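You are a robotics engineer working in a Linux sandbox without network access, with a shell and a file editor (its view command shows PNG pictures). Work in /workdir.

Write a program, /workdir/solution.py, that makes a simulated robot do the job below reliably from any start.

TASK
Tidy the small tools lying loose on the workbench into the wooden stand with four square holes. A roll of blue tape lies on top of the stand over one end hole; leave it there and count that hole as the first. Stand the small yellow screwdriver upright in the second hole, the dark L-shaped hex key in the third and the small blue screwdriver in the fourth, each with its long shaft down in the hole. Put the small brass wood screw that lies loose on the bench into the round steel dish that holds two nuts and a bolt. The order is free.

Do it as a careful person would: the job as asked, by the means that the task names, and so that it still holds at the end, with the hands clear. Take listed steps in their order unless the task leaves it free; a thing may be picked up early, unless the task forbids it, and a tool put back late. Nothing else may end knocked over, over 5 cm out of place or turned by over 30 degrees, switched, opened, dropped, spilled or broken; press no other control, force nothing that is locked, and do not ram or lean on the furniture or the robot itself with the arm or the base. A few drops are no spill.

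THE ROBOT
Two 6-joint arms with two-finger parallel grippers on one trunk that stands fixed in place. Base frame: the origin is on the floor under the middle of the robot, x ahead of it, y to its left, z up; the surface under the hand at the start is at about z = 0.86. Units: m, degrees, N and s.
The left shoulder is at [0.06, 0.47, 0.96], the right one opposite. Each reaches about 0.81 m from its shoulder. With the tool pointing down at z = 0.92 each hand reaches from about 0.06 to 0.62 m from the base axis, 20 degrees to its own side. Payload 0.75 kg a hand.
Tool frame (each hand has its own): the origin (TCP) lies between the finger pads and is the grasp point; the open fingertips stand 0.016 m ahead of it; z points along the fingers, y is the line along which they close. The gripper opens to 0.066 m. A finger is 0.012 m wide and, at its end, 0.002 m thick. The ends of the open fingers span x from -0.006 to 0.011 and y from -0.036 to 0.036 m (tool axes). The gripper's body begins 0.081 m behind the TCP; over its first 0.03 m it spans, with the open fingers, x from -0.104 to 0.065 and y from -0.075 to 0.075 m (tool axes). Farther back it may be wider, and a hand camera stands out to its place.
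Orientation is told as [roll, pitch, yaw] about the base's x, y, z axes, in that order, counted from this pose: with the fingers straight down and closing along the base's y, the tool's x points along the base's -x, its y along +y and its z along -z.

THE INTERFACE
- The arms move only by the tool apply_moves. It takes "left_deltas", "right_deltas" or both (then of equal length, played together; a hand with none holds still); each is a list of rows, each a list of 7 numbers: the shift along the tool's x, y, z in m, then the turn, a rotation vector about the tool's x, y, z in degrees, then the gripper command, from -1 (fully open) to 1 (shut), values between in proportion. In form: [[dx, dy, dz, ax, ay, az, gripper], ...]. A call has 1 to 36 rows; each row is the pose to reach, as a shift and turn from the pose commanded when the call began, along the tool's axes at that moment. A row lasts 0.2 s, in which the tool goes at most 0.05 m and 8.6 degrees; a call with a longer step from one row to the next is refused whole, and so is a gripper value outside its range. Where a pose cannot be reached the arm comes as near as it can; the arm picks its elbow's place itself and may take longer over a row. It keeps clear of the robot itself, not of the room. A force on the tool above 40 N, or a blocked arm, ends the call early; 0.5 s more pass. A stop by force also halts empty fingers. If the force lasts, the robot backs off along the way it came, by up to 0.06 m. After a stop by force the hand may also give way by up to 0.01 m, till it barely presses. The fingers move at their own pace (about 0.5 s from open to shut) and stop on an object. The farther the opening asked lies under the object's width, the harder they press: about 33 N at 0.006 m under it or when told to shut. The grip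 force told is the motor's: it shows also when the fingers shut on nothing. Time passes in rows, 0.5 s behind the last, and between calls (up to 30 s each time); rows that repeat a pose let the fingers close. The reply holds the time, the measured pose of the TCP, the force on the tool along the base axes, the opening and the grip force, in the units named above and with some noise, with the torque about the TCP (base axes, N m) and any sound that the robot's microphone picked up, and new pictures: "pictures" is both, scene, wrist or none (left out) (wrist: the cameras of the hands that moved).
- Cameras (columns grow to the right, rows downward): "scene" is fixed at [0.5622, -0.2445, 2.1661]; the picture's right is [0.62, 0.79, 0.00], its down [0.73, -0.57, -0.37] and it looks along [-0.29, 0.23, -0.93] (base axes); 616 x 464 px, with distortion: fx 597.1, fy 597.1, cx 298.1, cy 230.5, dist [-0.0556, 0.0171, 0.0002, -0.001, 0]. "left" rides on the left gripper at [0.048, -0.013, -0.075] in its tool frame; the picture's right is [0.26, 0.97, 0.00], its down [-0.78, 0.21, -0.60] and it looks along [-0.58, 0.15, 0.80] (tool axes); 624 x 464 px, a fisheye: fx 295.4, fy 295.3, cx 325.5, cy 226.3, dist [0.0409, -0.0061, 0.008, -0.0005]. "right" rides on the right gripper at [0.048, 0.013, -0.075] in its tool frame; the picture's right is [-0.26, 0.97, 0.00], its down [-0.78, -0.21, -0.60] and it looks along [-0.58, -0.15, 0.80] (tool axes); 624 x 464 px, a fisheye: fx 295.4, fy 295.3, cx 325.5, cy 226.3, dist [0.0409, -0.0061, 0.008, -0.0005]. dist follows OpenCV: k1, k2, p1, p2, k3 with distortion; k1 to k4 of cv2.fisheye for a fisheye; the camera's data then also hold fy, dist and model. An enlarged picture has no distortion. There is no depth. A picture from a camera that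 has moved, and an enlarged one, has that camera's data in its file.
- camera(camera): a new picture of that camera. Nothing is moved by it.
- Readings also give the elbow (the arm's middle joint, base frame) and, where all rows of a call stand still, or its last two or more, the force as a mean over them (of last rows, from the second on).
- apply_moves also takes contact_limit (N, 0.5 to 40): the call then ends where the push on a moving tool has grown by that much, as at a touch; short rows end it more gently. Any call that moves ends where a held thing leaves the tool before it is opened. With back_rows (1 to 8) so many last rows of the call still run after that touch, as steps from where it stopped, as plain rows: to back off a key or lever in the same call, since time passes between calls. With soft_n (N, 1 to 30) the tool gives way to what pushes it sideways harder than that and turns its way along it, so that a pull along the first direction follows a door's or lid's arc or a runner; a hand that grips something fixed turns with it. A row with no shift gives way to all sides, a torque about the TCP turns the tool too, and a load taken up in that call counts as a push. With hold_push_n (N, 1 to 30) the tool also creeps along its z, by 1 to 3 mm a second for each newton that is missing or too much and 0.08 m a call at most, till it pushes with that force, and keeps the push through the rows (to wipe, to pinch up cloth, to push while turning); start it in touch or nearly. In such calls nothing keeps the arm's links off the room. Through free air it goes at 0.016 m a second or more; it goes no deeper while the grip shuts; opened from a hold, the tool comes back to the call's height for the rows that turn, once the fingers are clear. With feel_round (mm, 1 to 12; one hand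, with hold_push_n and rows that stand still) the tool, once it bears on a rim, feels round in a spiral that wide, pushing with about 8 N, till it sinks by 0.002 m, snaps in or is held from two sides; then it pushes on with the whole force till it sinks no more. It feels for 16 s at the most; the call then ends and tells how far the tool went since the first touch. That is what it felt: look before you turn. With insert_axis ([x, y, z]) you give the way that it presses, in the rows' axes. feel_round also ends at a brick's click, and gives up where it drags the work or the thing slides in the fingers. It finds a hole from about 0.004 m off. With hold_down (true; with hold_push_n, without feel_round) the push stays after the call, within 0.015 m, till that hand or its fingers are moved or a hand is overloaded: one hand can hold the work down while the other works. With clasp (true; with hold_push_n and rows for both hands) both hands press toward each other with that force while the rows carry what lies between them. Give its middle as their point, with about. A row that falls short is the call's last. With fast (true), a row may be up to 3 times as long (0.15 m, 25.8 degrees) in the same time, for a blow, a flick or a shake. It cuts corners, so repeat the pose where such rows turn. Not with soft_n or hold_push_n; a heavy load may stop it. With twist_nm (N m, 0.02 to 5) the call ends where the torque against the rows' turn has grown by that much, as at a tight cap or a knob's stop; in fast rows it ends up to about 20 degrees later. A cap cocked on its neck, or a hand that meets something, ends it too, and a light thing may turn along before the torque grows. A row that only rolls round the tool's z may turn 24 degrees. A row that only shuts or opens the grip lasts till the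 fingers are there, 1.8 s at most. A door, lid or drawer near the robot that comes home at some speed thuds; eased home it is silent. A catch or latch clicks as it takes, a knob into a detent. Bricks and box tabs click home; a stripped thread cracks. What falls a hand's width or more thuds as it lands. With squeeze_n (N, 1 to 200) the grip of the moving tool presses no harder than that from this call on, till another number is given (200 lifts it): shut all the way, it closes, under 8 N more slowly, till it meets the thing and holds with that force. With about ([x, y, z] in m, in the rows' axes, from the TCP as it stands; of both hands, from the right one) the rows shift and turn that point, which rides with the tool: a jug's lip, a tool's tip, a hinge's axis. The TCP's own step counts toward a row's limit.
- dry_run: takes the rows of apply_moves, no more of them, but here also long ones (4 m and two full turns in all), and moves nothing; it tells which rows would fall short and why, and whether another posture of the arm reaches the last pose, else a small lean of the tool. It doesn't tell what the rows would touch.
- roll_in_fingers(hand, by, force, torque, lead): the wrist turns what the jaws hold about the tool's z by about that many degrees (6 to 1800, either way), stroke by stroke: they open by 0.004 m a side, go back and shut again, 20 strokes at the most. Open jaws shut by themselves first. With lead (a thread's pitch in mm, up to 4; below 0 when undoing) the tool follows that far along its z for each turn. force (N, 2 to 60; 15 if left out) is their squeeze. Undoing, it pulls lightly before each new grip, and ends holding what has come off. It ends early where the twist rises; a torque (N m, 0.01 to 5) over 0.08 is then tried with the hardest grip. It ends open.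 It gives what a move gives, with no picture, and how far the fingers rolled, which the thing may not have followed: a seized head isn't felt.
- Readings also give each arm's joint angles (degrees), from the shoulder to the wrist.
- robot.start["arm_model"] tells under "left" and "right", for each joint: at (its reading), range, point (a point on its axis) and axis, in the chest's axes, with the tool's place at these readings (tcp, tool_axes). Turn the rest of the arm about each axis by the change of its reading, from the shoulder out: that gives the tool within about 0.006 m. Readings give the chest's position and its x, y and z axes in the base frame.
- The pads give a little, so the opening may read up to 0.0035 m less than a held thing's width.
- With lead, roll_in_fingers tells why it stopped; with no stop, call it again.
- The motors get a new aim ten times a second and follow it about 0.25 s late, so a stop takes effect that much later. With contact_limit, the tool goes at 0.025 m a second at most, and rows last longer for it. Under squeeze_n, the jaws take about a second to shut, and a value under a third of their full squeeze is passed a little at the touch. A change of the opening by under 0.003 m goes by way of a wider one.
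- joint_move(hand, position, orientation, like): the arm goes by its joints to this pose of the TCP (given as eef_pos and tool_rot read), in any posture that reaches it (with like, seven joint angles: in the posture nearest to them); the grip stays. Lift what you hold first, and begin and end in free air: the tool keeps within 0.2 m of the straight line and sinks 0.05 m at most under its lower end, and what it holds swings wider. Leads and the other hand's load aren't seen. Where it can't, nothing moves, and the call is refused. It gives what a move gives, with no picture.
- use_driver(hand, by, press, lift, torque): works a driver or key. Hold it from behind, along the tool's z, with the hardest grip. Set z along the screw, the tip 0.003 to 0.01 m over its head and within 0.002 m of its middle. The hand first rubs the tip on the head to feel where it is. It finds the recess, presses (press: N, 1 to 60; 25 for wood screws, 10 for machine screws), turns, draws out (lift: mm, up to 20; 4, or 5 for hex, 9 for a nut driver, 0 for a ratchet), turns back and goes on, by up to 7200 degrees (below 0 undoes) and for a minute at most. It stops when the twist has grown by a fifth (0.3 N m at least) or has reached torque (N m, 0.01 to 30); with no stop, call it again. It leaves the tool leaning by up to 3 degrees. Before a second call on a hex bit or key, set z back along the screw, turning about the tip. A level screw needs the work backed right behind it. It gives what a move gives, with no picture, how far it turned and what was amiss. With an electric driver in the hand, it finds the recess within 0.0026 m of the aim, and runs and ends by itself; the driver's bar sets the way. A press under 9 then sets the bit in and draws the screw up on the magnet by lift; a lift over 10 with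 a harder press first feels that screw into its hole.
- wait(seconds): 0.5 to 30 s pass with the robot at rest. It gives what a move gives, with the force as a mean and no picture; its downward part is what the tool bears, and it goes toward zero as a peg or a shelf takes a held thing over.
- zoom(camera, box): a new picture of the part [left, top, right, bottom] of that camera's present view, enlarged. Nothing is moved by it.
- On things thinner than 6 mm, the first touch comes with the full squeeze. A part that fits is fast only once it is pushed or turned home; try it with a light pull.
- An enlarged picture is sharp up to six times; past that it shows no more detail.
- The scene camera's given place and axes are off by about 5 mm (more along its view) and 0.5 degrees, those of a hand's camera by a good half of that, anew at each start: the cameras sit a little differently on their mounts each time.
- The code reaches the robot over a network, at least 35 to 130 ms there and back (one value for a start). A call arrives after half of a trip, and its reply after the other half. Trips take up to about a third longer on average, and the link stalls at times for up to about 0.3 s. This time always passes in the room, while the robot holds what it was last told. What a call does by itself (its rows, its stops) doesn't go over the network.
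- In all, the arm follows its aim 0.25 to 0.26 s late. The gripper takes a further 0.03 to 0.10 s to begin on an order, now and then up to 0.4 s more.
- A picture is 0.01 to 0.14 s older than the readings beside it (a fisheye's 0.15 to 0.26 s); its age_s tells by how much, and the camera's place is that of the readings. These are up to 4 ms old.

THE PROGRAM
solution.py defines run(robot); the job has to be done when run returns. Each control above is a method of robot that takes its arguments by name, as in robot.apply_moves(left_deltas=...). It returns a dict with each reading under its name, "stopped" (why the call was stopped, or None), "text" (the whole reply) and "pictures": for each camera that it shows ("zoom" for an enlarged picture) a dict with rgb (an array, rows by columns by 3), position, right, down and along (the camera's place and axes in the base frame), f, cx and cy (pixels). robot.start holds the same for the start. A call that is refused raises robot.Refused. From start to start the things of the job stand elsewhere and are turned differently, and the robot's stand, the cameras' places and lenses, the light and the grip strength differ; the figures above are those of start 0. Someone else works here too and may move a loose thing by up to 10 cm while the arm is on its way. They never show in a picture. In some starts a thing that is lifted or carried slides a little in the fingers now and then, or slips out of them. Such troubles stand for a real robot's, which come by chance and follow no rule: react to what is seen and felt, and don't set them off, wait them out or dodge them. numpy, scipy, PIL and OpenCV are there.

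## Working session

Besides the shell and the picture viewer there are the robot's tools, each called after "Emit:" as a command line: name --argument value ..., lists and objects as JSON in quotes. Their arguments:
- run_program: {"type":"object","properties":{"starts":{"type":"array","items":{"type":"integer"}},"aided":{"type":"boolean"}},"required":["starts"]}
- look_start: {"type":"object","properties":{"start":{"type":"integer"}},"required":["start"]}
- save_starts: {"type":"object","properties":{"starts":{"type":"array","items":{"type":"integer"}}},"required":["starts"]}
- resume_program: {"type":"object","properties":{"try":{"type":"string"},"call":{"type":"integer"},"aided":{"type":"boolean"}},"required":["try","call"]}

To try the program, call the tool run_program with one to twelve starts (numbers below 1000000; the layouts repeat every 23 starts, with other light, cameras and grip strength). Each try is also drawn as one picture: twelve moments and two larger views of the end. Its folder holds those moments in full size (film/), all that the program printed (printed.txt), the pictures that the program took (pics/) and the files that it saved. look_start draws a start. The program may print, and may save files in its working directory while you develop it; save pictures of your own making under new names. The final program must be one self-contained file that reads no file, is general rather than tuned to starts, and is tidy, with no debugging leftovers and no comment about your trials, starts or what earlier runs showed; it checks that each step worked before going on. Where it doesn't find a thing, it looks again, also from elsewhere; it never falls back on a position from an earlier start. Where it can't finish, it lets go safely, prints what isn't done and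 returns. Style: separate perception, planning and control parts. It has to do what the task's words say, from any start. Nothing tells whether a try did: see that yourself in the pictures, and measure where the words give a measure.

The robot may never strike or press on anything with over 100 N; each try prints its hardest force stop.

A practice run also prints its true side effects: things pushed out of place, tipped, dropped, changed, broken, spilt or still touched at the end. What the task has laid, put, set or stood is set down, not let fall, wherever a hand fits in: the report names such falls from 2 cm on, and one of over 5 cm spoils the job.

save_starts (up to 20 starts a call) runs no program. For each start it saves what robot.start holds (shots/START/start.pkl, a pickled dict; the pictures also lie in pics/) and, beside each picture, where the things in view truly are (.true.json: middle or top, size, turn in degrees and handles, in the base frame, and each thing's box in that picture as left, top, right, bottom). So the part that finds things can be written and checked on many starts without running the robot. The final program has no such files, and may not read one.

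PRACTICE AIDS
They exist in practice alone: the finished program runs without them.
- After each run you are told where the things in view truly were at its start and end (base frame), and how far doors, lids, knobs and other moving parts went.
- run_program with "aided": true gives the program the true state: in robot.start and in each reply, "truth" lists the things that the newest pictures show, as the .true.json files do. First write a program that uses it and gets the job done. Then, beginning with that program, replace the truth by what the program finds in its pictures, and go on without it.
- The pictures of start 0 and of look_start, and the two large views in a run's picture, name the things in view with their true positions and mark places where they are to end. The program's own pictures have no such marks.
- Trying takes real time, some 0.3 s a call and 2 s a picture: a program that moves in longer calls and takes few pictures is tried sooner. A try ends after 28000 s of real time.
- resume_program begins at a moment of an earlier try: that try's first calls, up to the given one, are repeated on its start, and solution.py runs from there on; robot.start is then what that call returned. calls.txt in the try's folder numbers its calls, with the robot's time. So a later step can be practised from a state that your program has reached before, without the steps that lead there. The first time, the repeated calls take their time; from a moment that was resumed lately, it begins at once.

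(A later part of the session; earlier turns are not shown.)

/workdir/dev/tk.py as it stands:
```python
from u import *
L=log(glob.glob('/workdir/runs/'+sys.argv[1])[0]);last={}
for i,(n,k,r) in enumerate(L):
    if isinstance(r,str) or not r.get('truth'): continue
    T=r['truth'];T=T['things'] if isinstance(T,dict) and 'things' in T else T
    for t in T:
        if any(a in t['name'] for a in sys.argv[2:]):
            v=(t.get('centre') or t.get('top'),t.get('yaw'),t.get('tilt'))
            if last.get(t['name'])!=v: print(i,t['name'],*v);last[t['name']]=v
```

Emit:
run_program --starts '[94,95,97,98,99,77,80,82,83,84,85,86]' --aided true

```text
start 94: the program ran to its end; ended at 497 s after 282 calls; force stops 0; side effects: none; picture: runs/015_start94/film.png
truly, at the start (base frame, m): blue screwdriver middle [0.349, -0.313, 0.868], turned -126.0 degrees; fourth hole of the tool stand top [0.4, -0.126, 0.872], turned -90.0 degrees; stout hex key middle [0.259, -0.056, 0.863], turned -46.0 degrees; third hole of the tool stand top [0.4, -0.059, 0.872], turned -90.0 degrees; yellow screwdriver middle [0.246, 0.069, 0.87], turned 49.0 degrees; second hole of the tool stand top [0.4, 0.008, 0.872], turned -90.0 degrees; brass wood screw middle [0.319, 0.163, 0.863], turned -4.0 degrees; steel parts dish middle [0.314, 0.388, 0.881], turned 121.0 degrees; insulating tape middle [0.4, 0.075, 0.959], turned -90.0 degrees; tool stand middle [0.4, -0.02, 0.905], turned -90.0 degrees; left screw middle [0.505, 0.045, 0.917], turned to -1080.0 degrees (shut -1080.0, open 0.0); nail middle [0.505, -0.18, 0.946], slid to 0.0 (shut 0.0, open 0.029); bolt middle [0.295, 0.377, 0.883], turned 121.0 degrees; nut middle [0.336, 0.387, 0.878], turned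 126.0 degrees; oilstone middle [0.502, 0.28, 0.876], turned -90.0 degrees; right screw middle [0.505, -0.035, 0.909], turned to 0.0 degrees (shut -1080.0, open 0.0)
truly, at the end (base frame, m): blue screwdriver middle [0.406, -0.12, 0.949], turned -140.0 degrees; stout hex key middle [0.408, -0.051, 0.917], turned 39.0 degrees; third hole of the tool stand top [0.4, -0.059, 0.872], turned -90.0 degrees; yellow screwdriver middle [0.404, 0.01, 0.943], turned -179.0 degrees; brass wood screw middle [0.296, 0.412, 0.877], turned -59.0 degrees; steel parts dish middle [0.314, 0.388, 0.881], turned 121.0 degrees; vice jaw middle [0.202, -0.78, 0.93], slid to 0.0 (shut 0.0, open 0.08); big screwdriver middle [0.205, 0.642, 0.896], turned -172.0 degrees; oak chisel middle [0.238, 0.716, 0.901], turned 21.0 degrees; orange pliers middle [0.262, 0.744, 0.899], turned -155.0 degrees; orange pliers handle middle [0.244, 0.744, 0.898], turned to 0.0 degrees (shut 0.0, open 28.0); maroon screwdriver middle [0.226, 0.662, 0.889], turned -172.0 degrees; rusty bolster middle [0.262, 0.776, 0.906], turned 179.0 degrees; long chisel middle [0.248, 0.642, 0.887], turned 180.0 degrees; tool tub middle [0.234, 0.75, 0.902], turned -90.0 degrees; wide chisel middle [0.235, 0.696, 0.882], turned 178.0 degrees
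truly, parts that move: left screw turns from -1080 (shut) to 0 (open) degrees: -1080 at the start, -1080 to -1080 on the way, -1080 at the end; nail slides from 0 (shut) to 29 (open) mm: 0 at the start, 0 to 0 on the way, 0 at the end; right screw turns from -1080 (shut) to 0 (open) degrees: 0 at the start, 0 to 0 on the way, 0 at the end; vice jaw slides from 0 (shut) to 80 (open) mm: 0 at the start, 0 to 0 on the way, 0 at the end; orange pliers handle turns from 0 (shut) to 28 (open) degrees: 0 at the start, 0 to 0 on the way, 0 at the end; left screw thread slides from -8 (shut) to 0 (open) mm: -7.5 at the start, -7.5 to -7.5 on the way, -7.5 at the end; vice screw bar turns from 0 (shut) to 200 (open) degrees: 0 at the start, 0 to 0 on the way, 0 at the end
Everything is put away.

start 95: the program ran to its end; ended at 452 s after 258 calls; force stops 0; side effects: none; picture: runs/015_start95/film.png
truly, at the start (base frame, m): blue screwdriver middle [0.369, -0.352, 0.868], turned -110.0 degrees; stout hex key middle [0.336, -0.163, 0.863], turned -88.0 degrees; yellow screwdriver middle [0.263, 0.331, 0.87], turned 89.0 degrees; second hole of the tool stand top [0.45, 0.058, 0.872], turned -90.0 degrees; brass wood screw middle [0.364, 0.134, 0.863], turned 24.0 degrees; steel parts dish middle [0.395, 0.404, 0.881], turned -79.0 degrees; insulating tape middle [0.45, 0.125, 0.959], turned -90.0 degrees; tool stand middle [0.45, 0.03, 0.905], turned -90.0 degrees; left screw middle [0.555, 0.095, 0.917], turned to -1080.0 degrees (shut -1080.0, open 0.0); nut middle [0.382, 0.385, 0.878], turned -69.0 degrees; nut middle [0.375, 0.412, 0.878], turned -74.0 degrees; bolt middle [0.417, 0.408, 0.883], turned -79.0 degrees; beech block with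 a brass plate middle [0.555, 0.055, 0.883], turned -90.0 degrees; right screw middle [0.555, 0.015, 0.909], turned to 0.0 degrees (shut -1080.0, open 0.0); oilstone middle [0.552, 0.33, 0.876], turned -90.0 degrees; pine block middle [0.555, -0.185, 0.895], turned -90.0 degrees
truly, at the end (base frame, m): blue screwdriver middle [0.444, -0.07, 0.949], turned -52.0 degrees; yellow screwdriver middle [0.446, 0.058, 0.944], turned 2.0 degrees; second hole of the tool stand top [0.45, 0.058, 0.872], turned -90.0 degrees; brass wood screw middle [0.391, 0.436, 0.877], turned 40.0 degrees; steel parts dish middle [0.395, 0.404, 0.881], turned -79.0 degrees; vice jaw middle [0.253, -0.73, 0.93], slid to 0.0 (shut 0.0, open 0.08); vice screw bar middle [0.178, -0.73, 0.906], turned to 0.0 degrees (shut 0.0, open 200.0); ash tool handle middle [0.163, 0.782, 0.896], turned -78.0 degrees; tool tub middle [0.284, 0.8, 0.902], turned -90.0 degrees; rusty bolster middle [0.312, 0.826, 0.906], turned 179.0 degrees; beech tool handle middle [0.196, 0.879, 0.9], turned -8.0 degrees; striped screwdriver middle [0.161, 0.915, 0.92], turned -180.0 degrees; black screwdriver middle [0.321, 0.893, 0.899], turned 179.0 degrees; nut middle [0.375, 0.412, 0.878], turned -74.0 degrees; bolt middle [0.417, 0.408, 0.883], turned -79.0 degrees; mortar lump middle [0.514, -0.536, 0.865], turned 10.0 degrees
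truly, parts that move: left screw turns from -1080 (shut) to 0 (open) degrees: -1080 at the start, -1080 to -1080 on the way, -1080 at the end; right screw turns from -1080 (shut) to 0 (open) degrees: 0 at the start, 0 to 0 on the way, 0 at the end; nail slides from 0 (shut) to 29 (open) mm: 0 at the start, 0 to 0 on the way, 0 at the end; vice jaw slides from 0 (shut) to 80 (open) mm: 0 at the start, 0 to 0 on the way, 0 at the end; vice screw bar turns from 0 (shut) to 200 (open) degrees: 0 at the start, 0 to 0 on the way, 0 at the end; orange pliers handle turns from 0 (shut) to 28 (open) degrees: 0 at the start, 0 to 0 on the way, 0 at the end; left screw thread slides from -8 (shut) to 0 (open) mm: -7.5 at the start, -7.5 to -7.5 on the way, -7.5 at the end
Mishap: the hex key is not where it was seen.
Everything is put away.

start 97: the program did not end by itself; ended at 173 s after 99 calls; force stops 0; side effects: none; picture: runs/015_start97/film.png
truly, at the start (base frame, m): blue screwdriver middle [0.352, -0.412, 0.868], turned -33.0 degrees; fourth hole of the tool stand top [0.4, -0.126, 0.872], turned -90.0 degrees; stout hex key middle [0.258, -0.051, 0.863], turned 93.0 degrees; third hole of the tool stand top [0.4, -0.059, 0.872], turned -90.0 degrees; yellow screwdriver middle [0.263, 0.135, 0.87], turned 127.0 degrees; second hole of the tool stand top [0.4, 0.008, 0.872], turned -90.0 degrees; brass wood screw middle [0.418, 0.188, 0.863], turned -144.0 degrees; steel parts dish middle [0.33, 0.433, 0.881], turned 5.0 degrees; insulating tape middle [0.4, 0.075, 0.959], turned -90.0 degrees; tool stand middle [0.4, -0.02, 0.905], turned -90.0 degrees; nail middle [0.505, -0.18, 0.946], slid to 0.0 (shut 0.0, open 0.029); left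 screw middle [0.505, 0.045, 0.917], turned to -1080.0 degrees (shut -1080.0, open 0.0); right screw middle [0.505, -0.035, 0.909], turned to 0.0 degrees (shut -1080.0, open 0.0); beech block with a brass plate middle [0.505, 0.005, 0.883], turned -90.0 degrees; pine block middle [0.505, -0.235, 0.895], turned -90.0 degrees; oilstone middle [0.502, 0.28, 0.876], turned -90.0 degrees
truly, at the end (base frame, m): blue screwdriver middle [0.352, -0.412, 0.868], turned -33.0 degrees; fourth hole of the tool stand top [0.4, -0.126, 0.872], turned -90.0 degrees; stout hex key middle [0.406, -0.05, 0.918], turned -25.0 degrees; third hole of the tool stand top [0.4, -0.059, 0.872], turned -90.0 degrees; yellow screwdriver middle [0.263, 0.135, 0.87], turned 127.0 degrees; second hole of the tool stand top [0.4, 0.008, 0.872], turned -90.0 degrees; steel parts dish middle [0.33, 0.433, 0.881], turned 5.0 degrees; vice jaw middle [0.202, -0.78, 0.93], slid to 0.0 (shut 0.0, open 0.08); big screwdriver middle [0.205, 0.642, 0.896], turned -172.0 degrees; oak chisel middle [0.238, 0.716, 0.901], turned 21.0 degrees; orange pliers middle [0.262, 0.744, 0.899], turned -155.0 degrees; orange pliers handle middle [0.244, 0.744, 0.898], turned to 0.0 degrees (shut 0.0, open 28.0); rusty bolster middle [0.262, 0.776, 0.906], turned 179.0 degrees; long chisel middle [0.248, 0.642, 0.887], turned 180.0 degrees; vice screw bar middle [0.128, -0.78, 0.906], turned to 0.0 degrees (shut 0.0, open 200.0); wide chisel middle [0.235, 0.696, 0.882], turned 178.0 degrees
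truly, parts that move: nail slides from 0 (shut) to 29 (open) mm: 0 at the start, 0 to 0 on the way, 0 at the end; left screw turns from -1080 (shut) to 0 (open) degrees: -1080 at the start, -1080 to -1080 on the way, -1080 at the end; right screw turns from -1080 (shut) to 0 (open) degrees: 0 at the start, 0 to 0 on the way, 0 at the end; vice jaw slides from 0 (shut) to 80 (open) mm: 0 at the start, 0 to 0 on the way, 0 at the end; orange pliers handle turns from 0 (shut) to 28 (open) degrees: 0 at the start, 0 to 0 on the way, 0 at the end; left screw thread slides from -8 (shut) to 0 (open) mm: -7.5 at the start, -7.5 to -7.5 on the way, -7.5 at the end; vice screw bar turns from 0 (shut) to 200 (open) degrees: 0 at the start, 0 to 0 on the way, 0 at the end

start 98: the program ran to its end; ended at 494 s after 288 calls; force stops 0; side effects: none; picture: runs/015_start98/film.png
truly, at the start (base frame, m): blue screwdriver middle [0.309, -0.316, 0.868], turned 0.0 degrees; fourth hole of the tool stand top [0.45, -0.076, 0.872], turned -90.0 degrees; stout hex key middle [0.32, 0.028, 0.863], turned -84.0 degrees; third hole of the tool stand top [0.45, -0.009, 0.872], turned -90.0 degrees; yellow screwdriver middle [0.341, 0.204, 0.87], turned -124.0 degrees; second hole of the tool stand top [0.45, 0.058, 0.872], turned -90.0 degrees; brass wood screw middle [0.462, 0.242, 0.863], turned -43.0 degrees; steel parts dish middle [0.371, 0.493, 0.881], turned -148.0 degrees; insulating tape middle [0.45, 0.125, 0.959], turned -90.0 degrees; tool stand middle [0.45, 0.03, 0.905], turned -90.0 degrees; bolt middle [0.383, 0.474, 0.883], turned -148.0 degrees; nail middle [0.555, -0.13, 0.946], slid to 0.0 (shut 0.0, open 0.029); oilstone middle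 [0.552, 0.33, 0.876], turned -90.0 degrees; nut middle [0.349, 0.498, 0.878], turned -138.0 degrees; left screw middle [0.555, 0.095, 0.917], turned to -1080.0 degrees (shut -1080.0, open 0.0); nut middle [0.372, 0.515, 0.878], turned -143.0 degrees
truly, at the end (base frame, m): blue screwdriver middle [0.444, -0.082, 0.949], turned 65.0 degrees; stout hex key middle [0.452, 0.001, 0.917], turned 32.0 degrees; third hole of the tool stand top [0.45, -0.009, 0.872], turned -90.0 degrees; yellow screwdriver middle [0.454, 0.055, 0.944], turned 179.0 degrees; brass wood screw middle [0.401, 0.507, 0.877], turned -40.0 degrees; steel parts dish middle [0.371, 0.493, 0.881], turned -148.0 degrees; vice jaw middle [0.252, -0.73, 0.93], slid to 0.0 (shut 0.0, open 0.08); vice screw bar middle [0.178, -0.73, 0.906], turned to 0.0 degrees (shut 0.0, open 200.0); big screwdriver middle [0.255, 0.692, 0.896], turned -172.0 degrees; oak chisel middle [0.288, 0.766, 0.901], turned 21.0 degrees; split chisel handle middle [0.215, 0.721, 0.884], turned 6.0 degrees; maroon screwdriver middle [0.276, 0.712, 0.889], turned -172.0 degrees; ash tool handle middle [0.163, 0.782, 0.896], turned -78.0 degrees; long chisel middle [0.298, 0.692, 0.887], turned 180.0 degrees; wide chisel middle [0.285, 0.746, 0.882], turned 178.0 degrees; stubby screwdriver middle [0.191, 0.818, 0.886], turned 97.0 degrees
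truly, parts that move: nail slides from 0 (shut) to 29 (open) mm: 0 at the start, 0 to 0 on the way, 0 at the end; left screw turns from -1080 (shut) to 0 (open) degrees: -1080 at the start, -1080 to -1080 on the way, -1080 at the end; right screw turns from -1080 (shut) to 0 (open) degrees: 0 at the start, 0 to 0 on the way, 0 at the end; left screw thread slides from -8 (shut) to 0 (open) mm: -7.5 at the start, -7.5 to -7.5 on the way, -7.5 at the end; vice jaw slides from 0 (shut) to 80 (open) mm: 0 at the start, 0 to 0 on the way, 0 at the end; vice screw bar turns from 0 (shut) to 200 (open) degrees: 0 at the start, 0 to 0 on the way, 0 at the end
Mishap: a move was stopped: stopped in row 10 (right hand): the held thing left the tool; the commanded pose is now the measured one.
Everything is put away.

start 99: the program ran to its end; ended at 550 s after 320 calls; force stops 0; side effects: none; picture: runs/015_start99/film.png
truly, at the start (base frame, m): blue screwdriver middle [0.394, -0.242, 0.868], turned -16.0 degrees; fourth hole of the tool stand top [0.5, -0.026, 0.872], turned -90.0 degrees; stout hex key middle [0.384, 0.041, 0.863], turned 42.0 degrees; third hole of the tool stand top [0.5, 0.041, 0.872], turned -90.0 degrees; yellow screwdriver middle [0.388, 0.297, 0.87], turned -165.0 degrees; second hole of the tool stand top [0.5, 0.108, 0.872], turned -90.0 degrees; brass wood screw middle [0.494, 0.292, 0.863], turned -139.0 degrees; steel parts dish middle [0.411, 0.443, 0.881], turned 108.0 degrees; insulating tape middle [0.5, 0.175, 0.959], turned -90.0 degrees; tool stand middle [0.5, 0.08, 0.905], turned -90.0 degrees; nail middle [0.605, -0.08, 0.946], slid to 0.0 (shut 0.0, open 0.029); bolt middle [0.39, 0.436, 0.883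], turned 108.0 degrees; nut middle [0.432, 0.437, 0.878], turned 113.0 degrees; pine block middle [0.605, -0.135, 0.895], turned -90.0 degrees; nut middle [0.421, 0.463, 0.878], turned 118.0 degrees; right screw middle [0.605, 0.065, 0.909], turned to 0.0 degrees (shut -1080.0, open 0.0)
truly, at the end (base frame, m): blue screwdriver middle [0.498, -0.032, 0.949], turned 89.0 degrees; stout hex key middle [0.508, 0.054, 0.918], turned 22.0 degrees; third hole of the tool stand top [0.5, 0.041, 0.872], turned -90.0 degrees; yellow screwdriver middle [0.504, 0.107, 0.944], turned 177.0 degrees; second hole of the tool stand top [0.5, 0.108, 0.872], turned -90.0 degrees; brass wood screw middle [0.414, 0.432, 0.877], turned -61.0 degrees; steel parts dish middle [0.411, 0.443, 0.881], turned 108.0 degrees; vice jaw middle [0.302, -0.68, 0.93], slid to 0.0 (shut 0.0, open 0.08); vice screw bar middle [0.228, -0.68, 0.906], turned to 0.0 degrees (shut 0.0, open 200.0); big screwdriver middle [0.305, 0.742, 0.896], turned -172.0 degrees; split chisel handle middle [0.265, 0.771, 0.884], turned 6.0 degrees; long chisel middle [0.348, 0.742, 0.887], turned 180.0 degrees; ash tool handle middle [0.213, 0.832, 0.896], turned -78.0 degrees; oak chisel middle [0.338, 0.816, 0.901], turned 21.0 degrees; wide chisel middle [0.335, 0.796, 0.882], turned 178.0 degrees; stubby screwdriver middle [0.241, 0.868, 0.886], turned 97.0 degrees
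truly, parts that move: nail slides from 0 (shut) to 29 (open) mm: 0 at the start, 0 to 0 on the way, 0 at the end; right screw turns from -1080 (shut) to 0 (open) degrees: 0 at the start, 0 to 0 on the way, 0 at the end; left screw turns from -1080 (shut) to 0 (open) degrees: -1080 at the start, -1080 to -1080 on the way, -1080 at the end; left screw thread slides from -8 (shut) to 0 (open) mm: -7.5 at the start, -7.5 to -7.5 on the way, -7.5 at the end; vice jaw slides from 0 (shut) to 80 (open) mm: 0 at the start, 0 to 0 on the way, 0 at the end; vice screw bar turns from 0 (shut) to 200 (open) degrees: 0 at the start, 0 to 0 on the way, 0 at the end
Everything is put away.

start 77: the program ran to its end; ended at 504 s after 289 calls; force stops 0; side effects: none; picture: runs/015_start77/film.png
truly, at the start (base frame, m): blue screwdriver middle [0.27, -0.24, 0.868], turned 91.0 degrees; fourth hole of the tool stand top [0.4, -0.076, 0.872], turned -90.0 degrees; stout hex key middle [0.286, 0.024, 0.863], turned -8.0 degrees; third hole of the tool stand top [0.4, -0.009, 0.872], turned -90.0 degrees; yellow screwdriver middle [0.25, 0.139, 0.87], turned 55.0 degrees; second hole of the tool stand top [0.4, 0.058, 0.872], turned -90.0 degrees; brass wood screw middle [0.371, 0.263, 0.863], turned -42.0 degrees; steel parts dish middle [0.317, 0.403, 0.881], turned -129.0 degrees; insulating tape middle [0.4, 0.125, 0.959], turned -90.0 degrees; tool stand middle [0.4, 0.03, 0.905], turned -90.0 degrees; nail middle [0.505, -0.13, 0.946], slid to 0.0 (shut 0.0, open 0.029); right screw middle [0.505, 0.015, 0.909], turned to 0.0 degrees (shut -1080.0, open 0.0); left screw middle [0.505, 0.095, 0.917], turned to -1080.0 degrees (shut -1080.0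, open 0.0); beech block with a brass plate middle [0.505, 0.055, 0.883], turned -90.0 degrees; bolt middle [0.334, 0.389, 0.883], turned -129.0 degrees; pine block middle [0.505, -0.185, 0.895], turned -90.0 degrees
truly, at the end (base frame, m): blue screwdriver middle [0.397, -0.082, 0.949], turned 83.0 degrees; fourth hole of the tool stand top [0.4, -0.076, 0.872], turned -90.0 degrees; stout hex key middle [0.407, -0.007, 0.919], turned -61.0 degrees; third hole of the tool stand top [0.4, -0.009, 0.872], turned -90.0 degrees; yellow screwdriver middle [0.396, 0.057, 0.944], turned -4.0 degrees; second hole of the tool stand top [0.4, 0.058, 0.872], turned -90.0 degrees; brass wood screw middle [0.335, 0.43, 0.877], turned -120.0 degrees; steel parts dish middle [0.317, 0.403, 0.881], turned -129.0 degrees; vice jaw middle [0.202, -0.73, 0.93], slid to 0.0 (shut 0.0, open 0.08); big screwdriver middle [0.205, 0.692, 0.896], turned -172.0 degrees; maroon screwdriver middle [0.226, 0.712, 0.889], turned -172.0 degrees; oak chisel middle [0.238, 0.766, 0.901], turned 21.0 degrees; vice screw bar middle [0.128, -0.73, 0.906], turned to 0.0 degrees (shut 0.0, open 200.0); long chisel middle [0.248, 0.692, 0.887], turned 180.0 degrees; orange pliers middle [0.262, 0.794, 0.899], turned -155.0 degrees; orange pliers handle middle [0.244, 0.794, 0.898], turned to 0.0 degrees (shut 0.0, open 28.0)
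truly, parts that move: nail slides from 0 (shut) to 29 (open) mm: 0 at the start, 0 to 0 on the way, 0 at the end; right screw turns from -1080 (shut) to 0 (open) degrees: 0 at the start, 0 to 0 on the way, 0 at the end; left screw turns from -1080 (shut) to 0 (open) degrees: -1080 at the start, -1080 to -1080 on the way, -1080 at the end; vice jaw slides from 0 (shut) to 80 (open) mm: 0 at the start, 0 to 0 on the way, 0 at the end; vice screw bar turns from 0 (shut) to 200 (open) degrees: 0 at the start, 0 to 0 on the way, 0 at the end; orange pliers handle turns from 0 (shut) to 28 (open) degrees: 0 at the start, 0 to 0 on the way, 0 at the end; left screw thread slides from -8 (shut) to 0 (open) mm: -7.5 at the start, -7.5 to -7.5 on the way, -7.5 at the end
Everything is put away.

start 80: the program ran to its end; ended at 488 s after 265 calls; force stops 0; side effects: none; picture: runs/015_start80/film.png
truly, at the start (base frame, m): blue screwdriver middle [0.29, -0.385, 0.868], turned -136.0 degrees; fourth hole of the tool stand top [0.4, -0.126, 0.872], turned -90.0 degrees; stout hex key middle [0.283, -0.082, 0.863], turned 161.0 degrees; third hole of the tool stand top [0.4, -0.059, 0.872], turned -90.0 degrees; yellow screwdriver middle [0.25, 0.09, 0.87], turned -58.0 degrees; brass wood screw middle [0.361, 0.176, 0.863], turned -16.0 degrees; steel parts dish middle [0.31, 0.313, 0.881], turned 71.0 degrees; insulating tape middle [0.4, 0.075, 0.959], turned -90.0 degrees; nail middle [0.505, -0.18, 0.946], slid to 0.0 (shut 0.0, open 0.029); tool stand middle [0.4, -0.02, 0.905], turned -90.0 degrees; pine block middle [0.505, -0.235, 0.895], turned -90.0 degrees; left screw middle [0.505, 0.045, 0.917], turned to -1080.0 degrees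 (shut -1080.0, open 0.0); nut middle [0.323, 0.296, 0.878], turned 76.0 degrees; bolt middle [0.289, 0.32, 0.883], turned 71.0 degrees; nut middle [0.33, 0.323, 0.878], turned 81.0 degrees; beech block with a brass plate middle [0.505, 0.005, 0.883], turned -90.0 degrees
truly, at the end (base frame, m): blue screwdriver middle [0.406, -0.132, 0.948], turned 150.0 degrees; fourth hole of the tool stand top [0.4, -0.126, 0.872], turned -90.0 degrees; stout hex key middle [0.406, -0.046, 0.919], turned -15.0 degrees; third hole of the tool stand top [0.4, -0.059, 0.872], turned -90.0 degrees; yellow screwdriver middle [0.404, 0.006, 0.944], turned 179.0 degrees; brass wood screw middle [0.32, 0.347, 0.877], turned 60.0 degrees; steel parts dish middle [0.31, 0.313, 0.881], turned 71.0 degrees; vice jaw middle [0.203, -0.78, 0.93], slid to 0.0 (shut 0.0, open 0.08); big screwdriver middle [0.205, 0.642, 0.896], turned -172.0 degrees; oak chisel middle [0.238, 0.716, 0.901], turned 21.0 degrees; orange pliers middle [0.261, 0.744, 0.899], turned -155.0 degrees; orange pliers handle middle [0.244, 0.744, 0.898], turned to 0.0 degrees (shut 0.0, open 28.0); rusty bolster middle [0.262, 0.776, 0.906], turned 179.0 degrees; long chisel middle [0.248, 0.642, 0.887], turned 180.0 degrees; tool tub middle [0.234, 0.75, 0.902], turned -90.0 degrees; wide chisel middle [0.235, 0.696, 0.882], turned 178.0 degrees
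truly, parts that move: nail slides from 0 (shut) to 29 (open) mm: 0 at the start, 0 to 0 on the way, 0 at the end; left screw turns from -1080 (shut) to 0 (open) degrees: -1080 at the start, -1080 to -1080 on the way, -1080 at the end; right screw turns from -1080 (shut) to 0 (open) degrees: 0 at the start, 0 to 0 on the way, 0 at the end; vice jaw slides from 0 (shut) to 80 (open) mm: 0 at the start, 0 to 0 on the way, 0 at the end; orange pliers handle turns from 0 (shut) to 28 (open) degrees: 0 at the start, 0 to 0 on the way, 0 at the end; vice screw bar turns from 0 (shut) to 200 (open) degrees: 0 at the start, 0 to 0 on the way, 0 at the end; left screw thread slides from -8 (shut) to 0 (open) mm: -7.5 at the start, -7.5 to -7.5 on the way, -7.5 at the end
Mishap: the hex key is not where it was seen.
Everything is put away.

start 82: the program ran to its end; ended at 591 s after 342 calls; force stops 0; side effects: none; picture: runs/015_start82/film.png
truly, at the start (base frame, m): blue screwdriver middle [0.278, -0.233, 0.868], turned 84.0 degrees; stout hex key middle [0.316, 0.08, 0.863], turned 13.0 degrees; third hole of the tool stand top [0.45, 0.041, 0.872], turned -90.0 degrees; yellow screwdriver middle [0.298, 0.155, 0.87], turned -175.0 degrees; second hole of the tool stand top [0.45, 0.108, 0.872], turned -90.0 degrees; brass wood screw middle [0.471, 0.319, 0.863], turned 21.0 degrees; steel parts dish middle [0.354, 0.515, 0.881], turned 116.0 degrees; insulating tape middle [0.45, 0.175, 0.959], turned -90.0 degrees; oilstone middle [0.552, 0.38, 0.876], turned -90.0 degrees; nut middle [0.376, 0.512, 0.878], turned 121.0 degrees; bolt middle [0.334, 0.505, 0.883], turned 116.0 degrees; tool stand middle [0.45, 0.08, 0.905], turned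 -90.0 degrees; nut middle [0.362, 0.536, 0.878], turned 126.0 degrees; nail middle [0.555, -0.08, 0.946], slid to 0.0 (shut 0.0, open 0.029); paring chisel middle [0.635, 0.36, 0.87], turned 84.0 degrees; right screw middle [0.555, 0.065, 0.909], turned to 0.0 degrees (shut -1080.0, open 0.0)
truly, at the end (base frame, m): blue screwdriver middle [0.445, -0.031, 0.949], turned 51.0 degrees; stout hex key middle [0.457, 0.05, 0.918], turned -21.0 degrees; third hole of the tool stand top [0.45, 0.041, 0.872], turned -90.0 degrees; yellow screwdriver middle [0.446, 0.11, 0.944], turned -29.0 degrees; brass wood screw middle [0.341, 0.539, 0.877], turned -80.0 degrees; steel parts dish middle [0.354, 0.515, 0.881], turned 116.0 degrees; vice jaw middle [0.252, -0.68, 0.93], slid to 0.0 (shut 0.0, open 0.08); vice screw bar middle [0.178, -0.68, 0.906], turned to 0.0 degrees (shut 0.0, open 200.0); big screwdriver middle [0.255, 0.742, 0.896], turned -172.0 degrees; long chisel middle [0.298, 0.742, 0.887], turned 180.0 degrees; maroon screwdriver middle [0.277, 0.762, 0.889], turned -172.0 degrees; split chisel handle middle [0.215, 0.771, 0.884], turned 6.0 degrees; oak chisel middle [0.288, 0.816, 0.901], turned 21.0 degrees; wide chisel middle [0.285, 0.796, 0.882], turned 178.0 degrees; ash tool handle middle [0.163, 0.832, 0.896], turned -78.0 degrees; orange pliers middle [0.312, 0.844, 0.899], turned -155.0 degrees
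truly, parts that move: nail slides from 0 (shut) to 29 (open) mm: 0 at the start, 0 to 0 on the way, 0 at the end; right screw turns from -1080 (shut) to 0 (open) degrees: 0 at the start, 0 to 0 on the way, 0 at the end; left screw turns from -1080 (shut) to 0 (open) degrees: -1080 at the start, -1080 to -1080 on the way, -1080 at the end; left screw thread slides from -8 (shut) to 0 (open) mm: -7.5 at the start, -7.5 to -7.5 on the way, -7.5 at the end; vice jaw slides from 0 (shut) to 80 (open) mm: 0 at the start, 0 to 0 on the way, 0 at the end; vice screw bar turns from 0 (shut) to 200 (open) degrees: 0 at the start, 0 to 0 on the way, 0 at the end
Everything is put away.

start 83: the program did not end by itself; ended at 402 s after 220 calls; force stops 0; side effects: none; picture: runs/015_start83/film.png
truly, at the start (base frame, m): blue screwdriver middle [0.378, -0.267, 0.868], turned 85.0 degrees; fourth hole of the tool stand top [0.45, -0.126, 0.872], turned -90.0 degrees; stout hex key middle [0.335, -0.147, 0.863], turned -10.0 degrees; third hole of the tool stand top [0.45, -0.059, 0.872], turned -90.0 degrees; yellow screwdriver middle [0.315, 0.106, 0.87], turned 137.0 degrees; second hole of the tool stand top [0.45, 0.008, 0.872], turned -90.0 degrees; brass wood screw middle [0.324, 0.188, 0.863], turned 171.0 degrees; steel parts dish middle [0.347, 0.354, 0.881], turned 15.0 degrees; insulating tape middle [0.45, 0.075, 0.959], turned -90.0 degrees; tool stand middle [0.45, -0.02, 0.905], turned -90.0 degrees; nut middle [0.34, 0.334, 0.878], turned 20.0 degrees; nut middle [0.367, 0.343, 0.878], turned 25.0 degrees; bolt middle [0.341, 0.375, 0.883], turned 15.0 degrees; left screw middle [0.555, 0.045, 0.917], turned to -1080.0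 degrees (shut -1080.0, open 0.0); right screw middle [0.555, -0.035, 0.909], turned to 0.0 degrees (shut -1080.0, open 0.0); pine block middle [0.555, -0.235, 0.895], turned -90.0 degrees
truly, at the end (base frame, m): blue screwdriver middle [0.378, -0.267, 0.868], turned 85.0 degrees; fourth hole of the tool stand top [0.45, -0.126, 0.872], turned -90.0 degrees; stout hex key middle [0.31, -0.091, 0.863], turned -90.0 degrees; third hole of the tool stand top [0.45, -0.059, 0.872], turned -90.0 degrees; yellow screwdriver middle [0.296, 0.05, 0.87], turned 61.0 degrees; second hole of the tool stand top [0.45, 0.008, 0.872], turned -90.0 degrees; brass wood screw middle [0.324, 0.188, 0.863], turned 171.0 degrees; steel parts dish middle [0.347, 0.354, 0.881], turned 15.0 degrees; vice jaw middle [0.253, -0.78, 0.93], slid to 0.0 (shut 0.0, open 0.08); big screwdriver middle [0.255, 0.642, 0.896], turned -172.0 degrees; oak chisel middle [0.288, 0.716, 0.901], turned 21.0 degrees; ash tool handle middle [0.163, 0.732, 0.896], turned -78.0 degrees; orange pliers middle [0.311, 0.744, 0.899], turned -155.0 degrees; split chisel handle middle [0.215, 0.671, 0.884], turned 6.0 degrees; stubby screwdriver middle [0.191, 0.768, 0.886], turned 97.0 degrees; orange pliers handle middle [0.294, 0.744, 0.898], turned to 0.0 degrees (shut 0.0, open 28.0)
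truly, parts that move: left screw turns from -1080 (shut) to 0 (open) degrees: -1080 at the start, -1080 to -1080 on the way, -1080 at the end; right screw turns from -1080 (shut) to 0 (open) degrees: 0 at the start, 0 to 0 on the way, 0 at the end; nail slides from 0 (shut) to 29 (open) mm: 0 at the start, 0 to 0 on the way, 0 at the end; vice jaw slides from 0 (shut) to 80 (open) mm: 0 at the start, 0 to 0 on the way, 0 at the end; vice screw bar turns from 0 (shut) to 200 (open) degrees: 0 at the start, 0 to 0 on the way, 0 at the end; orange pliers handle turns from 0 (shut) to 28 (open) degrees: 0 at the start, 0 to 0 on the way, 0 at the end
Mishap: a move was stopped: stopped in row 11 (right hand): the held thing left the tool; the commanded pose is now the measured one.
Mishap: the hex key is not where it was seen.

start 84: the program ran to its end; ended at 514 s after 294 calls; force stops 0; side effects: none; picture: runs/015_start84/film.png
truly, at the start (base frame, m): blue screwdriver middle [0.408, -0.279, 0.868], turned 100.0 degrees; fourth hole of the tool stand top [0.4, -0.126, 0.872], turned -90.0 degrees; stout hex key middle [0.294, -0.049, 0.863], turned 47.0 degrees; third hole of the tool stand top [0.4, -0.059, 0.872], turned -90.0 degrees; yellow screwdriver middle [0.283, 0.264, 0.87], turned -25.0 degrees; second hole of the tool stand top [0.4, 0.008, 0.872], turned -90.0 degrees; brass wood screw middle [0.312, 0.146, 0.863], turned 55.0 degrees; steel parts dish middle [0.295, 0.456, 0.881], turned -99.0 degrees; insulating tape middle [0.4, 0.075, 0.959], turned -90.0 degrees; tool stand middle [0.4, -0.02, 0.905], turned -90.0 degrees; oilstone middle [0.502, 0.28, 0.876], turned -90.0 degrees; nail middle [0.505, -0.18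, 0.946], slid to 0.0 (shut 0.0, open 0.029); bolt middle [0.317, 0.453, 0.883], turned -99.0 degrees; nut middle [0.277, 0.443, 0.878], turned -89.0 degrees; right screw middle [0.505, -0.035, 0.909], turned to 0.0 degrees (shut -1080.0, open 0.0); left screw middle [0.505, 0.045, 0.917], turned to -1080.0 degrees (shut -1080.0, open 0.0)
truly, at the end (base frame, m): blue screwdriver middle [0.394, -0.132, 0.949], turned 42.0 degrees; fourth hole of the tool stand top [0.4, -0.126, 0.872], turned -90.0 degrees; yellow screwdriver middle [0.404, 0.009, 0.944], turned -178.0 degrees; brass wood screw middle [0.294, 0.488, 0.877], turned -80.0 degrees; steel parts dish middle [0.295, 0.456, 0.881], turned -99.0 degrees; vice jaw middle [0.202, -0.78, 0.93], slid to 0.0 (shut 0.0, open 0.08); big screwdriver middle [0.205, 0.642, 0.896], turned -172.0 degrees; oak chisel middle [0.238, 0.716, 0.901], turned 21.0 degrees; maroon screwdriver middle [0.226, 0.662, 0.889], turned -172.0 degrees; orange pliers middle [0.262, 0.744, 0.899], turned -155.0 degrees; orange pliers handle middle [0.244, 0.744, 0.898], turned to 0.0 degrees (shut 0.0, open 28.0); rusty bolster middle [0.262, 0.776, 0.906], turned 179.0 degrees; long chisel middle [0.248, 0.642, 0.887], turned 180.0 degrees; tool tub middle [0.234, 0.75, 0.902], turned -90.0 degrees; wide chisel middle [0.235, 0.696, 0.882], turned 178.0 degrees; vice screw bar middle [0.128, -0.78, 0.906], turned to 0.0 degrees (shut 0.0, open 200.0)
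truly, parts that move: nail slides from 0 (shut) to 29 (open) mm: 0 at the start, 0 to 0 on the way, 0 at the end; right screw turns from -1080 (shut) to 0 (open) degrees: 0 at the start, 0 to 0 on the way, 0 at the end; left screw turns from -1080 (shut) to 0 (open) degrees: -1080 at the start, -1080 to -1080 on the way, -1080 at the end; left screw thread slides from -8 (shut) to 0 (open) mm: -7.5 at the start, -7.5 to -7.5 on the way, -7.5 at the end; vice jaw slides from 0 (shut) to 80 (open) mm: 0 at the start, 0 to 0 on the way, 0 at the end; orange pliers handle turns from 0 (shut) to 28 (open) degrees: 0 at the start, 0 to 0 on the way, 0 at the end; vice screw bar turns from 0 (shut) to 200 (open) degrees: 0 at the start, 0 to 0 on the way, 0 at the end
Everything is put away.

start 85: the program ran to its end; ended at 510 s after 291 calls; force stops 0; side effects: none; picture: runs/015_start85/film.png
truly, at the start (base frame, m): blue screwdriver middle [0.387, -0.246, 0.868], turned 121.0 degrees; stout hex key middle [0.3, -0.112, 0.863], turned 41.0 degrees; yellow screwdriver middle [0.244, 0.024, 0.87], turned 34.0 degrees; brass wood screw middle [0.303, 0.161, 0.863], turned 34.0 degrees; steel parts dish middle [0.338, 0.311, 0.881], turned 100.0 degrees; insulating tape middle [0.4, 0.075, 0.959], turned -90.0 degrees; tool stand middle [0.4, -0.02, 0.905], turned -90.0 degrees; nail middle [0.505, -0.18, 0.946], slid to 0.0 (shut 0.0, open 0.029); bolt middle [0.316, 0.307, 0.883], turned 100.0 degrees; left screw middle [0.505, 0.045, 0.917], turned to -1080.0 degrees (shut -1080.0, open 0.0); nut middle [0.358, 0.302, 0.878], turned 105.0 degrees; right screw middle [0.505, -0.035, 0.909], turned to 0.0 degrees (shut -1080.0, open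 0.0); nut middle [0.351, 0.329, 0.878], turned 110.0 degrees; beech block with a brass plate middle [0.505, 0.005, 0.883], turned -90.0 degrees; pine block middle [0.505, -0.235, 0.895], turned -90.0 degrees; oilstone middle [0.502, 0.28, 0.876], turned -90.0 degrees
truly, at the end (base frame, m): blue screwdriver middle [0.406, -0.125, 0.949], turned -173.0 degrees; yellow screwdriver middle [0.396, 0.008, 0.944], turned 3.0 degrees; brass wood screw middle [0.331, 0.348, 0.877], turned 100.0 degrees; steel parts dish middle [0.338, 0.311, 0.881], turned 100.0 degrees; vice jaw middle [0.202, -0.78, 0.93], slid to 0.0 (shut 0.0, open 0.08); big screwdriver middle [0.205, 0.642, 0.896], turned -172.0 degrees; oak chisel middle [0.238, 0.716, 0.901], turned 21.0 degrees; orange pliers middle [0.262, 0.744, 0.899], turned -155.0 degrees; orange pliers handle middle [0.244, 0.744, 0.898], turned to 0.0 degrees (shut 0.0, open 28.0); rusty bolster middle [0.262, 0.776, 0.906], turned 179.0 degrees; long chisel middle [0.248, 0.642, 0.887], turned 180.0 degrees; tool tub middle [0.234, 0.75, 0.902], turned -90.0 degrees; wide chisel middle [0.235, 0.696, 0.882], turned 178.0 degrees; split chisel handle middle [0.165, 0.671, 0.884], turned 6.0 degrees; ash tool handle middle [0.113, 0.732, 0.896], turned -78.0 degrees; stubby screwdriver middle [0.141, 0.768, 0.886], turned 97.0 degrees
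truly, parts that move: nail slides from 0 (shut) to 29 (open) mm: 0 at the start, 0 to 0 on the way, 0 at the end; left screw turns from -1080 (shut) to 0 (open) degrees: -1080 at the start, -1080 to -1080 on the way, -1080 at the end; right screw turns from -1080 (shut) to 0 (open) degrees: 0 at the start, 0 to 0 on the way, 0 at the end; vice jaw slides from 0 (shut) to 80 (open) mm: 0 at the start, 0 to 0 on the way, 0 at the end; orange pliers handle turns from 0 (shut) to 28 (open) degrees: 0 at the start, 0 to 0 on the way, 0 at the end; left screw thread slides from -8 (shut) to 0 (open) mm: -7.5 at the start, -7.5 to -7.5 on the way, -7.5 at the end
Everything is put away.

start 86: the program ran to its end; ended at 557 s after 308 calls; force stops 0; side effects: none; picture: runs/015_start86/film.png
truly, at the start (base frame, m): blue screwdriver middle [0.431, -0.38, 0.868], turned -61.0 degrees; fourth hole of the tool stand top [0.5, -0.076, 0.872], turned -90.0 degrees; stout hex key middle [0.383, 0.108, 0.863], turned 3.0 degrees; third hole of the tool stand top [0.5, -0.009, 0.872], turned -90.0 degrees; yellow screwdriver middle [0.437, 0.266, 0.87], turned 7.0 degrees; second hole of the tool stand top [0.5, 0.058, 0.872], turned -90.0 degrees; brass wood screw middle [0.498, 0.357, 0.863], turned 171.0 degrees; steel parts dish middle [0.364, 0.419, 0.881], turned 150.0 degrees; insulating tape middle [0.5, 0.125, 0.959], turned -90.0 degrees; bolt middle [0.353, 0.4, 0.883], turned 150.0 degrees; tool stand middle [0.5, 0.03, 0.905], turned -90.0 degrees; nut middle [0.383, 0.429, 0.878], turned 155.0 degrees; nut middle [0.358, 0.441, 0.878], turned 160.0 degrees; left screw middle [0.605, 0.095, 0.917], turned to -1080.0 degrees (shut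 -1080.0, open 0.0); right screw middle [0.605, 0.015, 0.909], turned to 0.0 degrees (shut -1080.0, open 0.0); beech block with a brass plate middle [0.605, 0.055, 0.883], turned -90.0 degrees
truly, at the end (base frame, m): blue screwdriver middle [0.506, -0.078, 0.949], turned 163.0 degrees; yellow screwdriver middle [0.504, 0.057, 0.944], turned -180.0 degrees; second hole of the tool stand top [0.5, 0.058, 0.872], turned -90.0 degrees; brass wood screw middle [0.339, 0.431, 0.877], turned -40.0 degrees; steel parts dish middle [0.364, 0.419, 0.881], turned 150.0 degrees; vice jaw middle [0.303, -0.73, 0.93], slid to 0.0 (shut 0.0, open 0.08); vice screw bar middle [0.228, -0.73, 0.906], turned to 0.0 degrees (shut 0.0, open 200.0); big screwdriver middle [0.305, 0.692, 0.896], turned -172.0 degrees; split chisel handle middle [0.265, 0.721, 0.884], turned 6.0 degrees; ash tool handle middle [0.213, 0.782, 0.896], turned -78.0 degrees; oak chisel middle [0.338, 0.766, 0.901], turned 21.0 degrees; maroon screwdriver middle [0.326, 0.712, 0.889], turned -172.0 degrees; long chisel middle [0.348, 0.692, 0.887], turned 180.0 degrees; stubby screwdriver middle [0.241, 0.818, 0.886], turned 97.0 degrees; wide chisel middle [0.335, 0.746, 0.882], turned 178.0 degrees; orange pliers middle [0.361, 0.794, 0.899], turned -155.0 degrees
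truly, parts that move: left screw turns from -1080 (shut) to 0 (open) degrees: -1080 at the start, -1080 to -1080 on the way, -1080 at the end; right screw turns from -1080 (shut) to 0 (open) degrees: 0 at the start, 0 to 0 on the way, 0 at the end; nail slides from 0 (shut) to 29 (open) mm: 0 at the start, 0 to 0 on the way, 0 at the end; left screw thread slides from -8 (shut) to 0 (open) mm: -7.5 at the start, -7.5 to -7.5 on the way, -7.5 at the end; vice jaw slides from 0 (shut) to 80 (open) mm: 0 at the start, 0 to 0 on the way, 0 at the end; vice screw bar turns from 0 (shut) to 200 (open) degrees: 0 at the start, 0 to 0 on the way, 0 at the end
Everything is put away.
```

```bash
cd /workdir && grep -v -E "lower|settle|search|\] off|dish|restand|shaft" runs/015_start83/dbg.txt | cut -c1-150 | tail -52; python dev/tk.py 015_start83 hex; echo; python dev/tk.py 015_start98 hex | head -8
```

```text
[43] found 0.7931 [ 0.374 -0.267  0.869] 84.0
[43] found 0.8735 [0.311 0.11  0.87 ] 135.5
[43] found 0.7464 [ 0.33  -0.15   0.863] 169.5
[43] found 0.5538 [0.321 0.192 0.863] 171.5
[43] restage hex key right 0.4 [ 0.301 -0.15   0.863] 90.0
[47] sight 0.9571 [0.501 0.419 0.   ] 1.0
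[50] sight 0.9563 [ 1.009 -0.081  0.   ] 1.0
[58] down [1.29  2.183 2.54 ] [2.0, 3.1, 7.6]
[59] gripped 0.0049 [1.184 1.586 2.562]
[60] STOP ['stopped in row 11 (right hand): the held thing left the tool; the commanded pose is now the measured one']
[60] PRINT Mishap: a move was stopped: stopped in row 11 (right hand): the held thing left the tool; the commanded pose is now the measured one.
[73] in hole hex key 0.0
[73] found 0.791 [ 0.374 -0.267  0.869] 83.5
[73] found 0.8708 [0.311 0.11  0.87 ] 136.0
[73] found 0.765 [ 0.321 -0.17   0.863] 149.0
[73] found 0.555 [0.321 0.192 0.863] 171.5
[73] restage hex key right 0.2269 [ 0.301 -0.15   0.863] 90.0
[78] sight 0.7403 [ 0.5   -0.541  0.   ] 0.5
[80] sight 0.5891 [-0.038  0.377  0.   ] 1.5
[86] down [-0.148 -0.239  2.365] [-2.3, -3.1, 5.3]
[87] gripped 0.0049 [-0.14  -0.247  2.362]
[112] in hole hex key 0.0
[112] found 0.7901 [ 0.374 -0.267  0.869] 84.0
[112] found 0.8715 [0.311 0.11  0.87 ] 136.0
[112] found 0.7823 [ 0.301 -0.151  0.863] 90.0
[112] found 0.5554 [0.321 0.192 0.863] 171.5
[112] grasp hex key right 0.4322 [-0.839  0.     0.545] 0.024
[117] sight 0.0591 [-7.932 -8.651  0.   ] -1.0
[117] PRINT Mishap: the hex key is not where it was seen.
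[130] in hole hex key 0.0
[130] found 0.7902 [ 0.374 -0.267  0.869] 83.5
[130] found 0.8707 [0.311 0.11  0.87 ] 136.0
[130] found 0.7406 [ 0.353 -0.082  0.863] 86.0
[130] found 0.5551 [0.321 0.192 0.863] 171.5
[130] restage hex key right 3.2 [ 0.302 -0.09   0.863] 90.0
[134] sight 0.7675 [0.492 1.919 0.   ] 1.0
[136] sight 0.7331 [-0.504 -0.041  0.   ] 0.5
[142] down [-0.316  0.455  2.733] [2.7, 2.2, 8.5]
[143] gripped 0.0049 [-0.419  0.358  2.747]
[171] in hole hex key 0.0
[171] found 0.7914 [ 0.374 -0.267  0.869] 83.5
[171] found 0.8711 [0.311 0.11  0.87 ] 136.0
[171] found 0.7436 [ 0.304 -0.09   0.863] 90.0
[171] found 0.5541 [0.321 0.192 0.863] 171.5
[171] restage yellow screwdriver left 1.4 [0.302 0.06  0.87 ] 60.0
[175] sight 0.8726 [-3.5   -4.563  0.   ] 0.5
[177] sight 0.8482 [-2.5   -0.063  0.   ] 0.5
[193] down [-1.875  1.732  0.444] [-2.1, 2.7, -5.5]
[194] gripped 0.0181 [-1.876  1.531  0.843]
[219] in hole hex key 0.0
[220] in hole yellow screwdriver 0.0
[220] found 0.7908 [ 0.374 -0.267  0.869] 84.0
0 stout hex key [0.335, -0.147, 0.863] -10.0 0
59 stout hex key [0.335, -0.145, 0.863] -10.0 0
60 stout hex key [0.328, -0.167, 0.863] -31.0 0
87 stout hex key [0.327, -0.168, 0.863] -31.0 0
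88 stout hex key [0.327, -0.167, 0.919] -31.0 1
89 stout hex key [0.312, -0.152, 0.921] -90.0 0
90 stout hex key [0.307, -0.151, 0.9] -90.0 0
91 stout hex key [0.31, -0.154, 0.875] -90.0 0
92 stout hex key [0.309, -0.153, 0.867] -90.0 0
93 stout hex key [0.309, -0.152, 0.865] -90.0 0
94 stout hex key [0.309, -0.152, 0.863] -90.0 0
115 stout hex key [0.359, -0.084, 0.863] -94.0 0
143 stout hex key [0.358, -0.085, 0.863] -94.0 0
144 stout hex key [0.356, -0.085, 0.915] -94.0 1
145 stout hex key [0.311, -0.091, 0.917] -90.0 1
146 stout hex key [0.309, -0.092, 0.903] -90.0 0
147 stout hex key [0.309, -0.092, 0.88] -90.0 0
148 stout hex key [0.311, -0.091, 0.878] -90.0 1
149 stout hex key [0.309, -0.093, 0.878] -90.0 0
150 stout hex key [0.31, -0.092, 0.869] -90.0 0
151 stout hex key [0.31, -0.092, 0.867] -90.0 0
152 stout hex key [0.31, -0.092, 0.866] -90.0 0
153 stout hex key [0.31, -0.092, 0.863] -90.0 0
154 stout hex key [0.31, -0.091, 0.863] -90.0 0

0 stout hex key [0.32, 0.028, 0.863] -84.0 0
62 stout hex key [0.321, 0.028, 0.863] -84.0 0
63 stout hex key [0.319, 0.024, 0.863] -85.0 0
92 stout hex key [0.319, 0.024, 0.863] -86.0 0
93 stout hex key [0.318, 0.022, 0.913] -86.0 1
94 stout hex key [0.435, -0.02, 1.093] -81.0 87
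95 stout hex key [0.447, -0.004, 1.033] -166.0 91
96 stout hex key [0.448, -0.003, 1.033] -161.0 91
```

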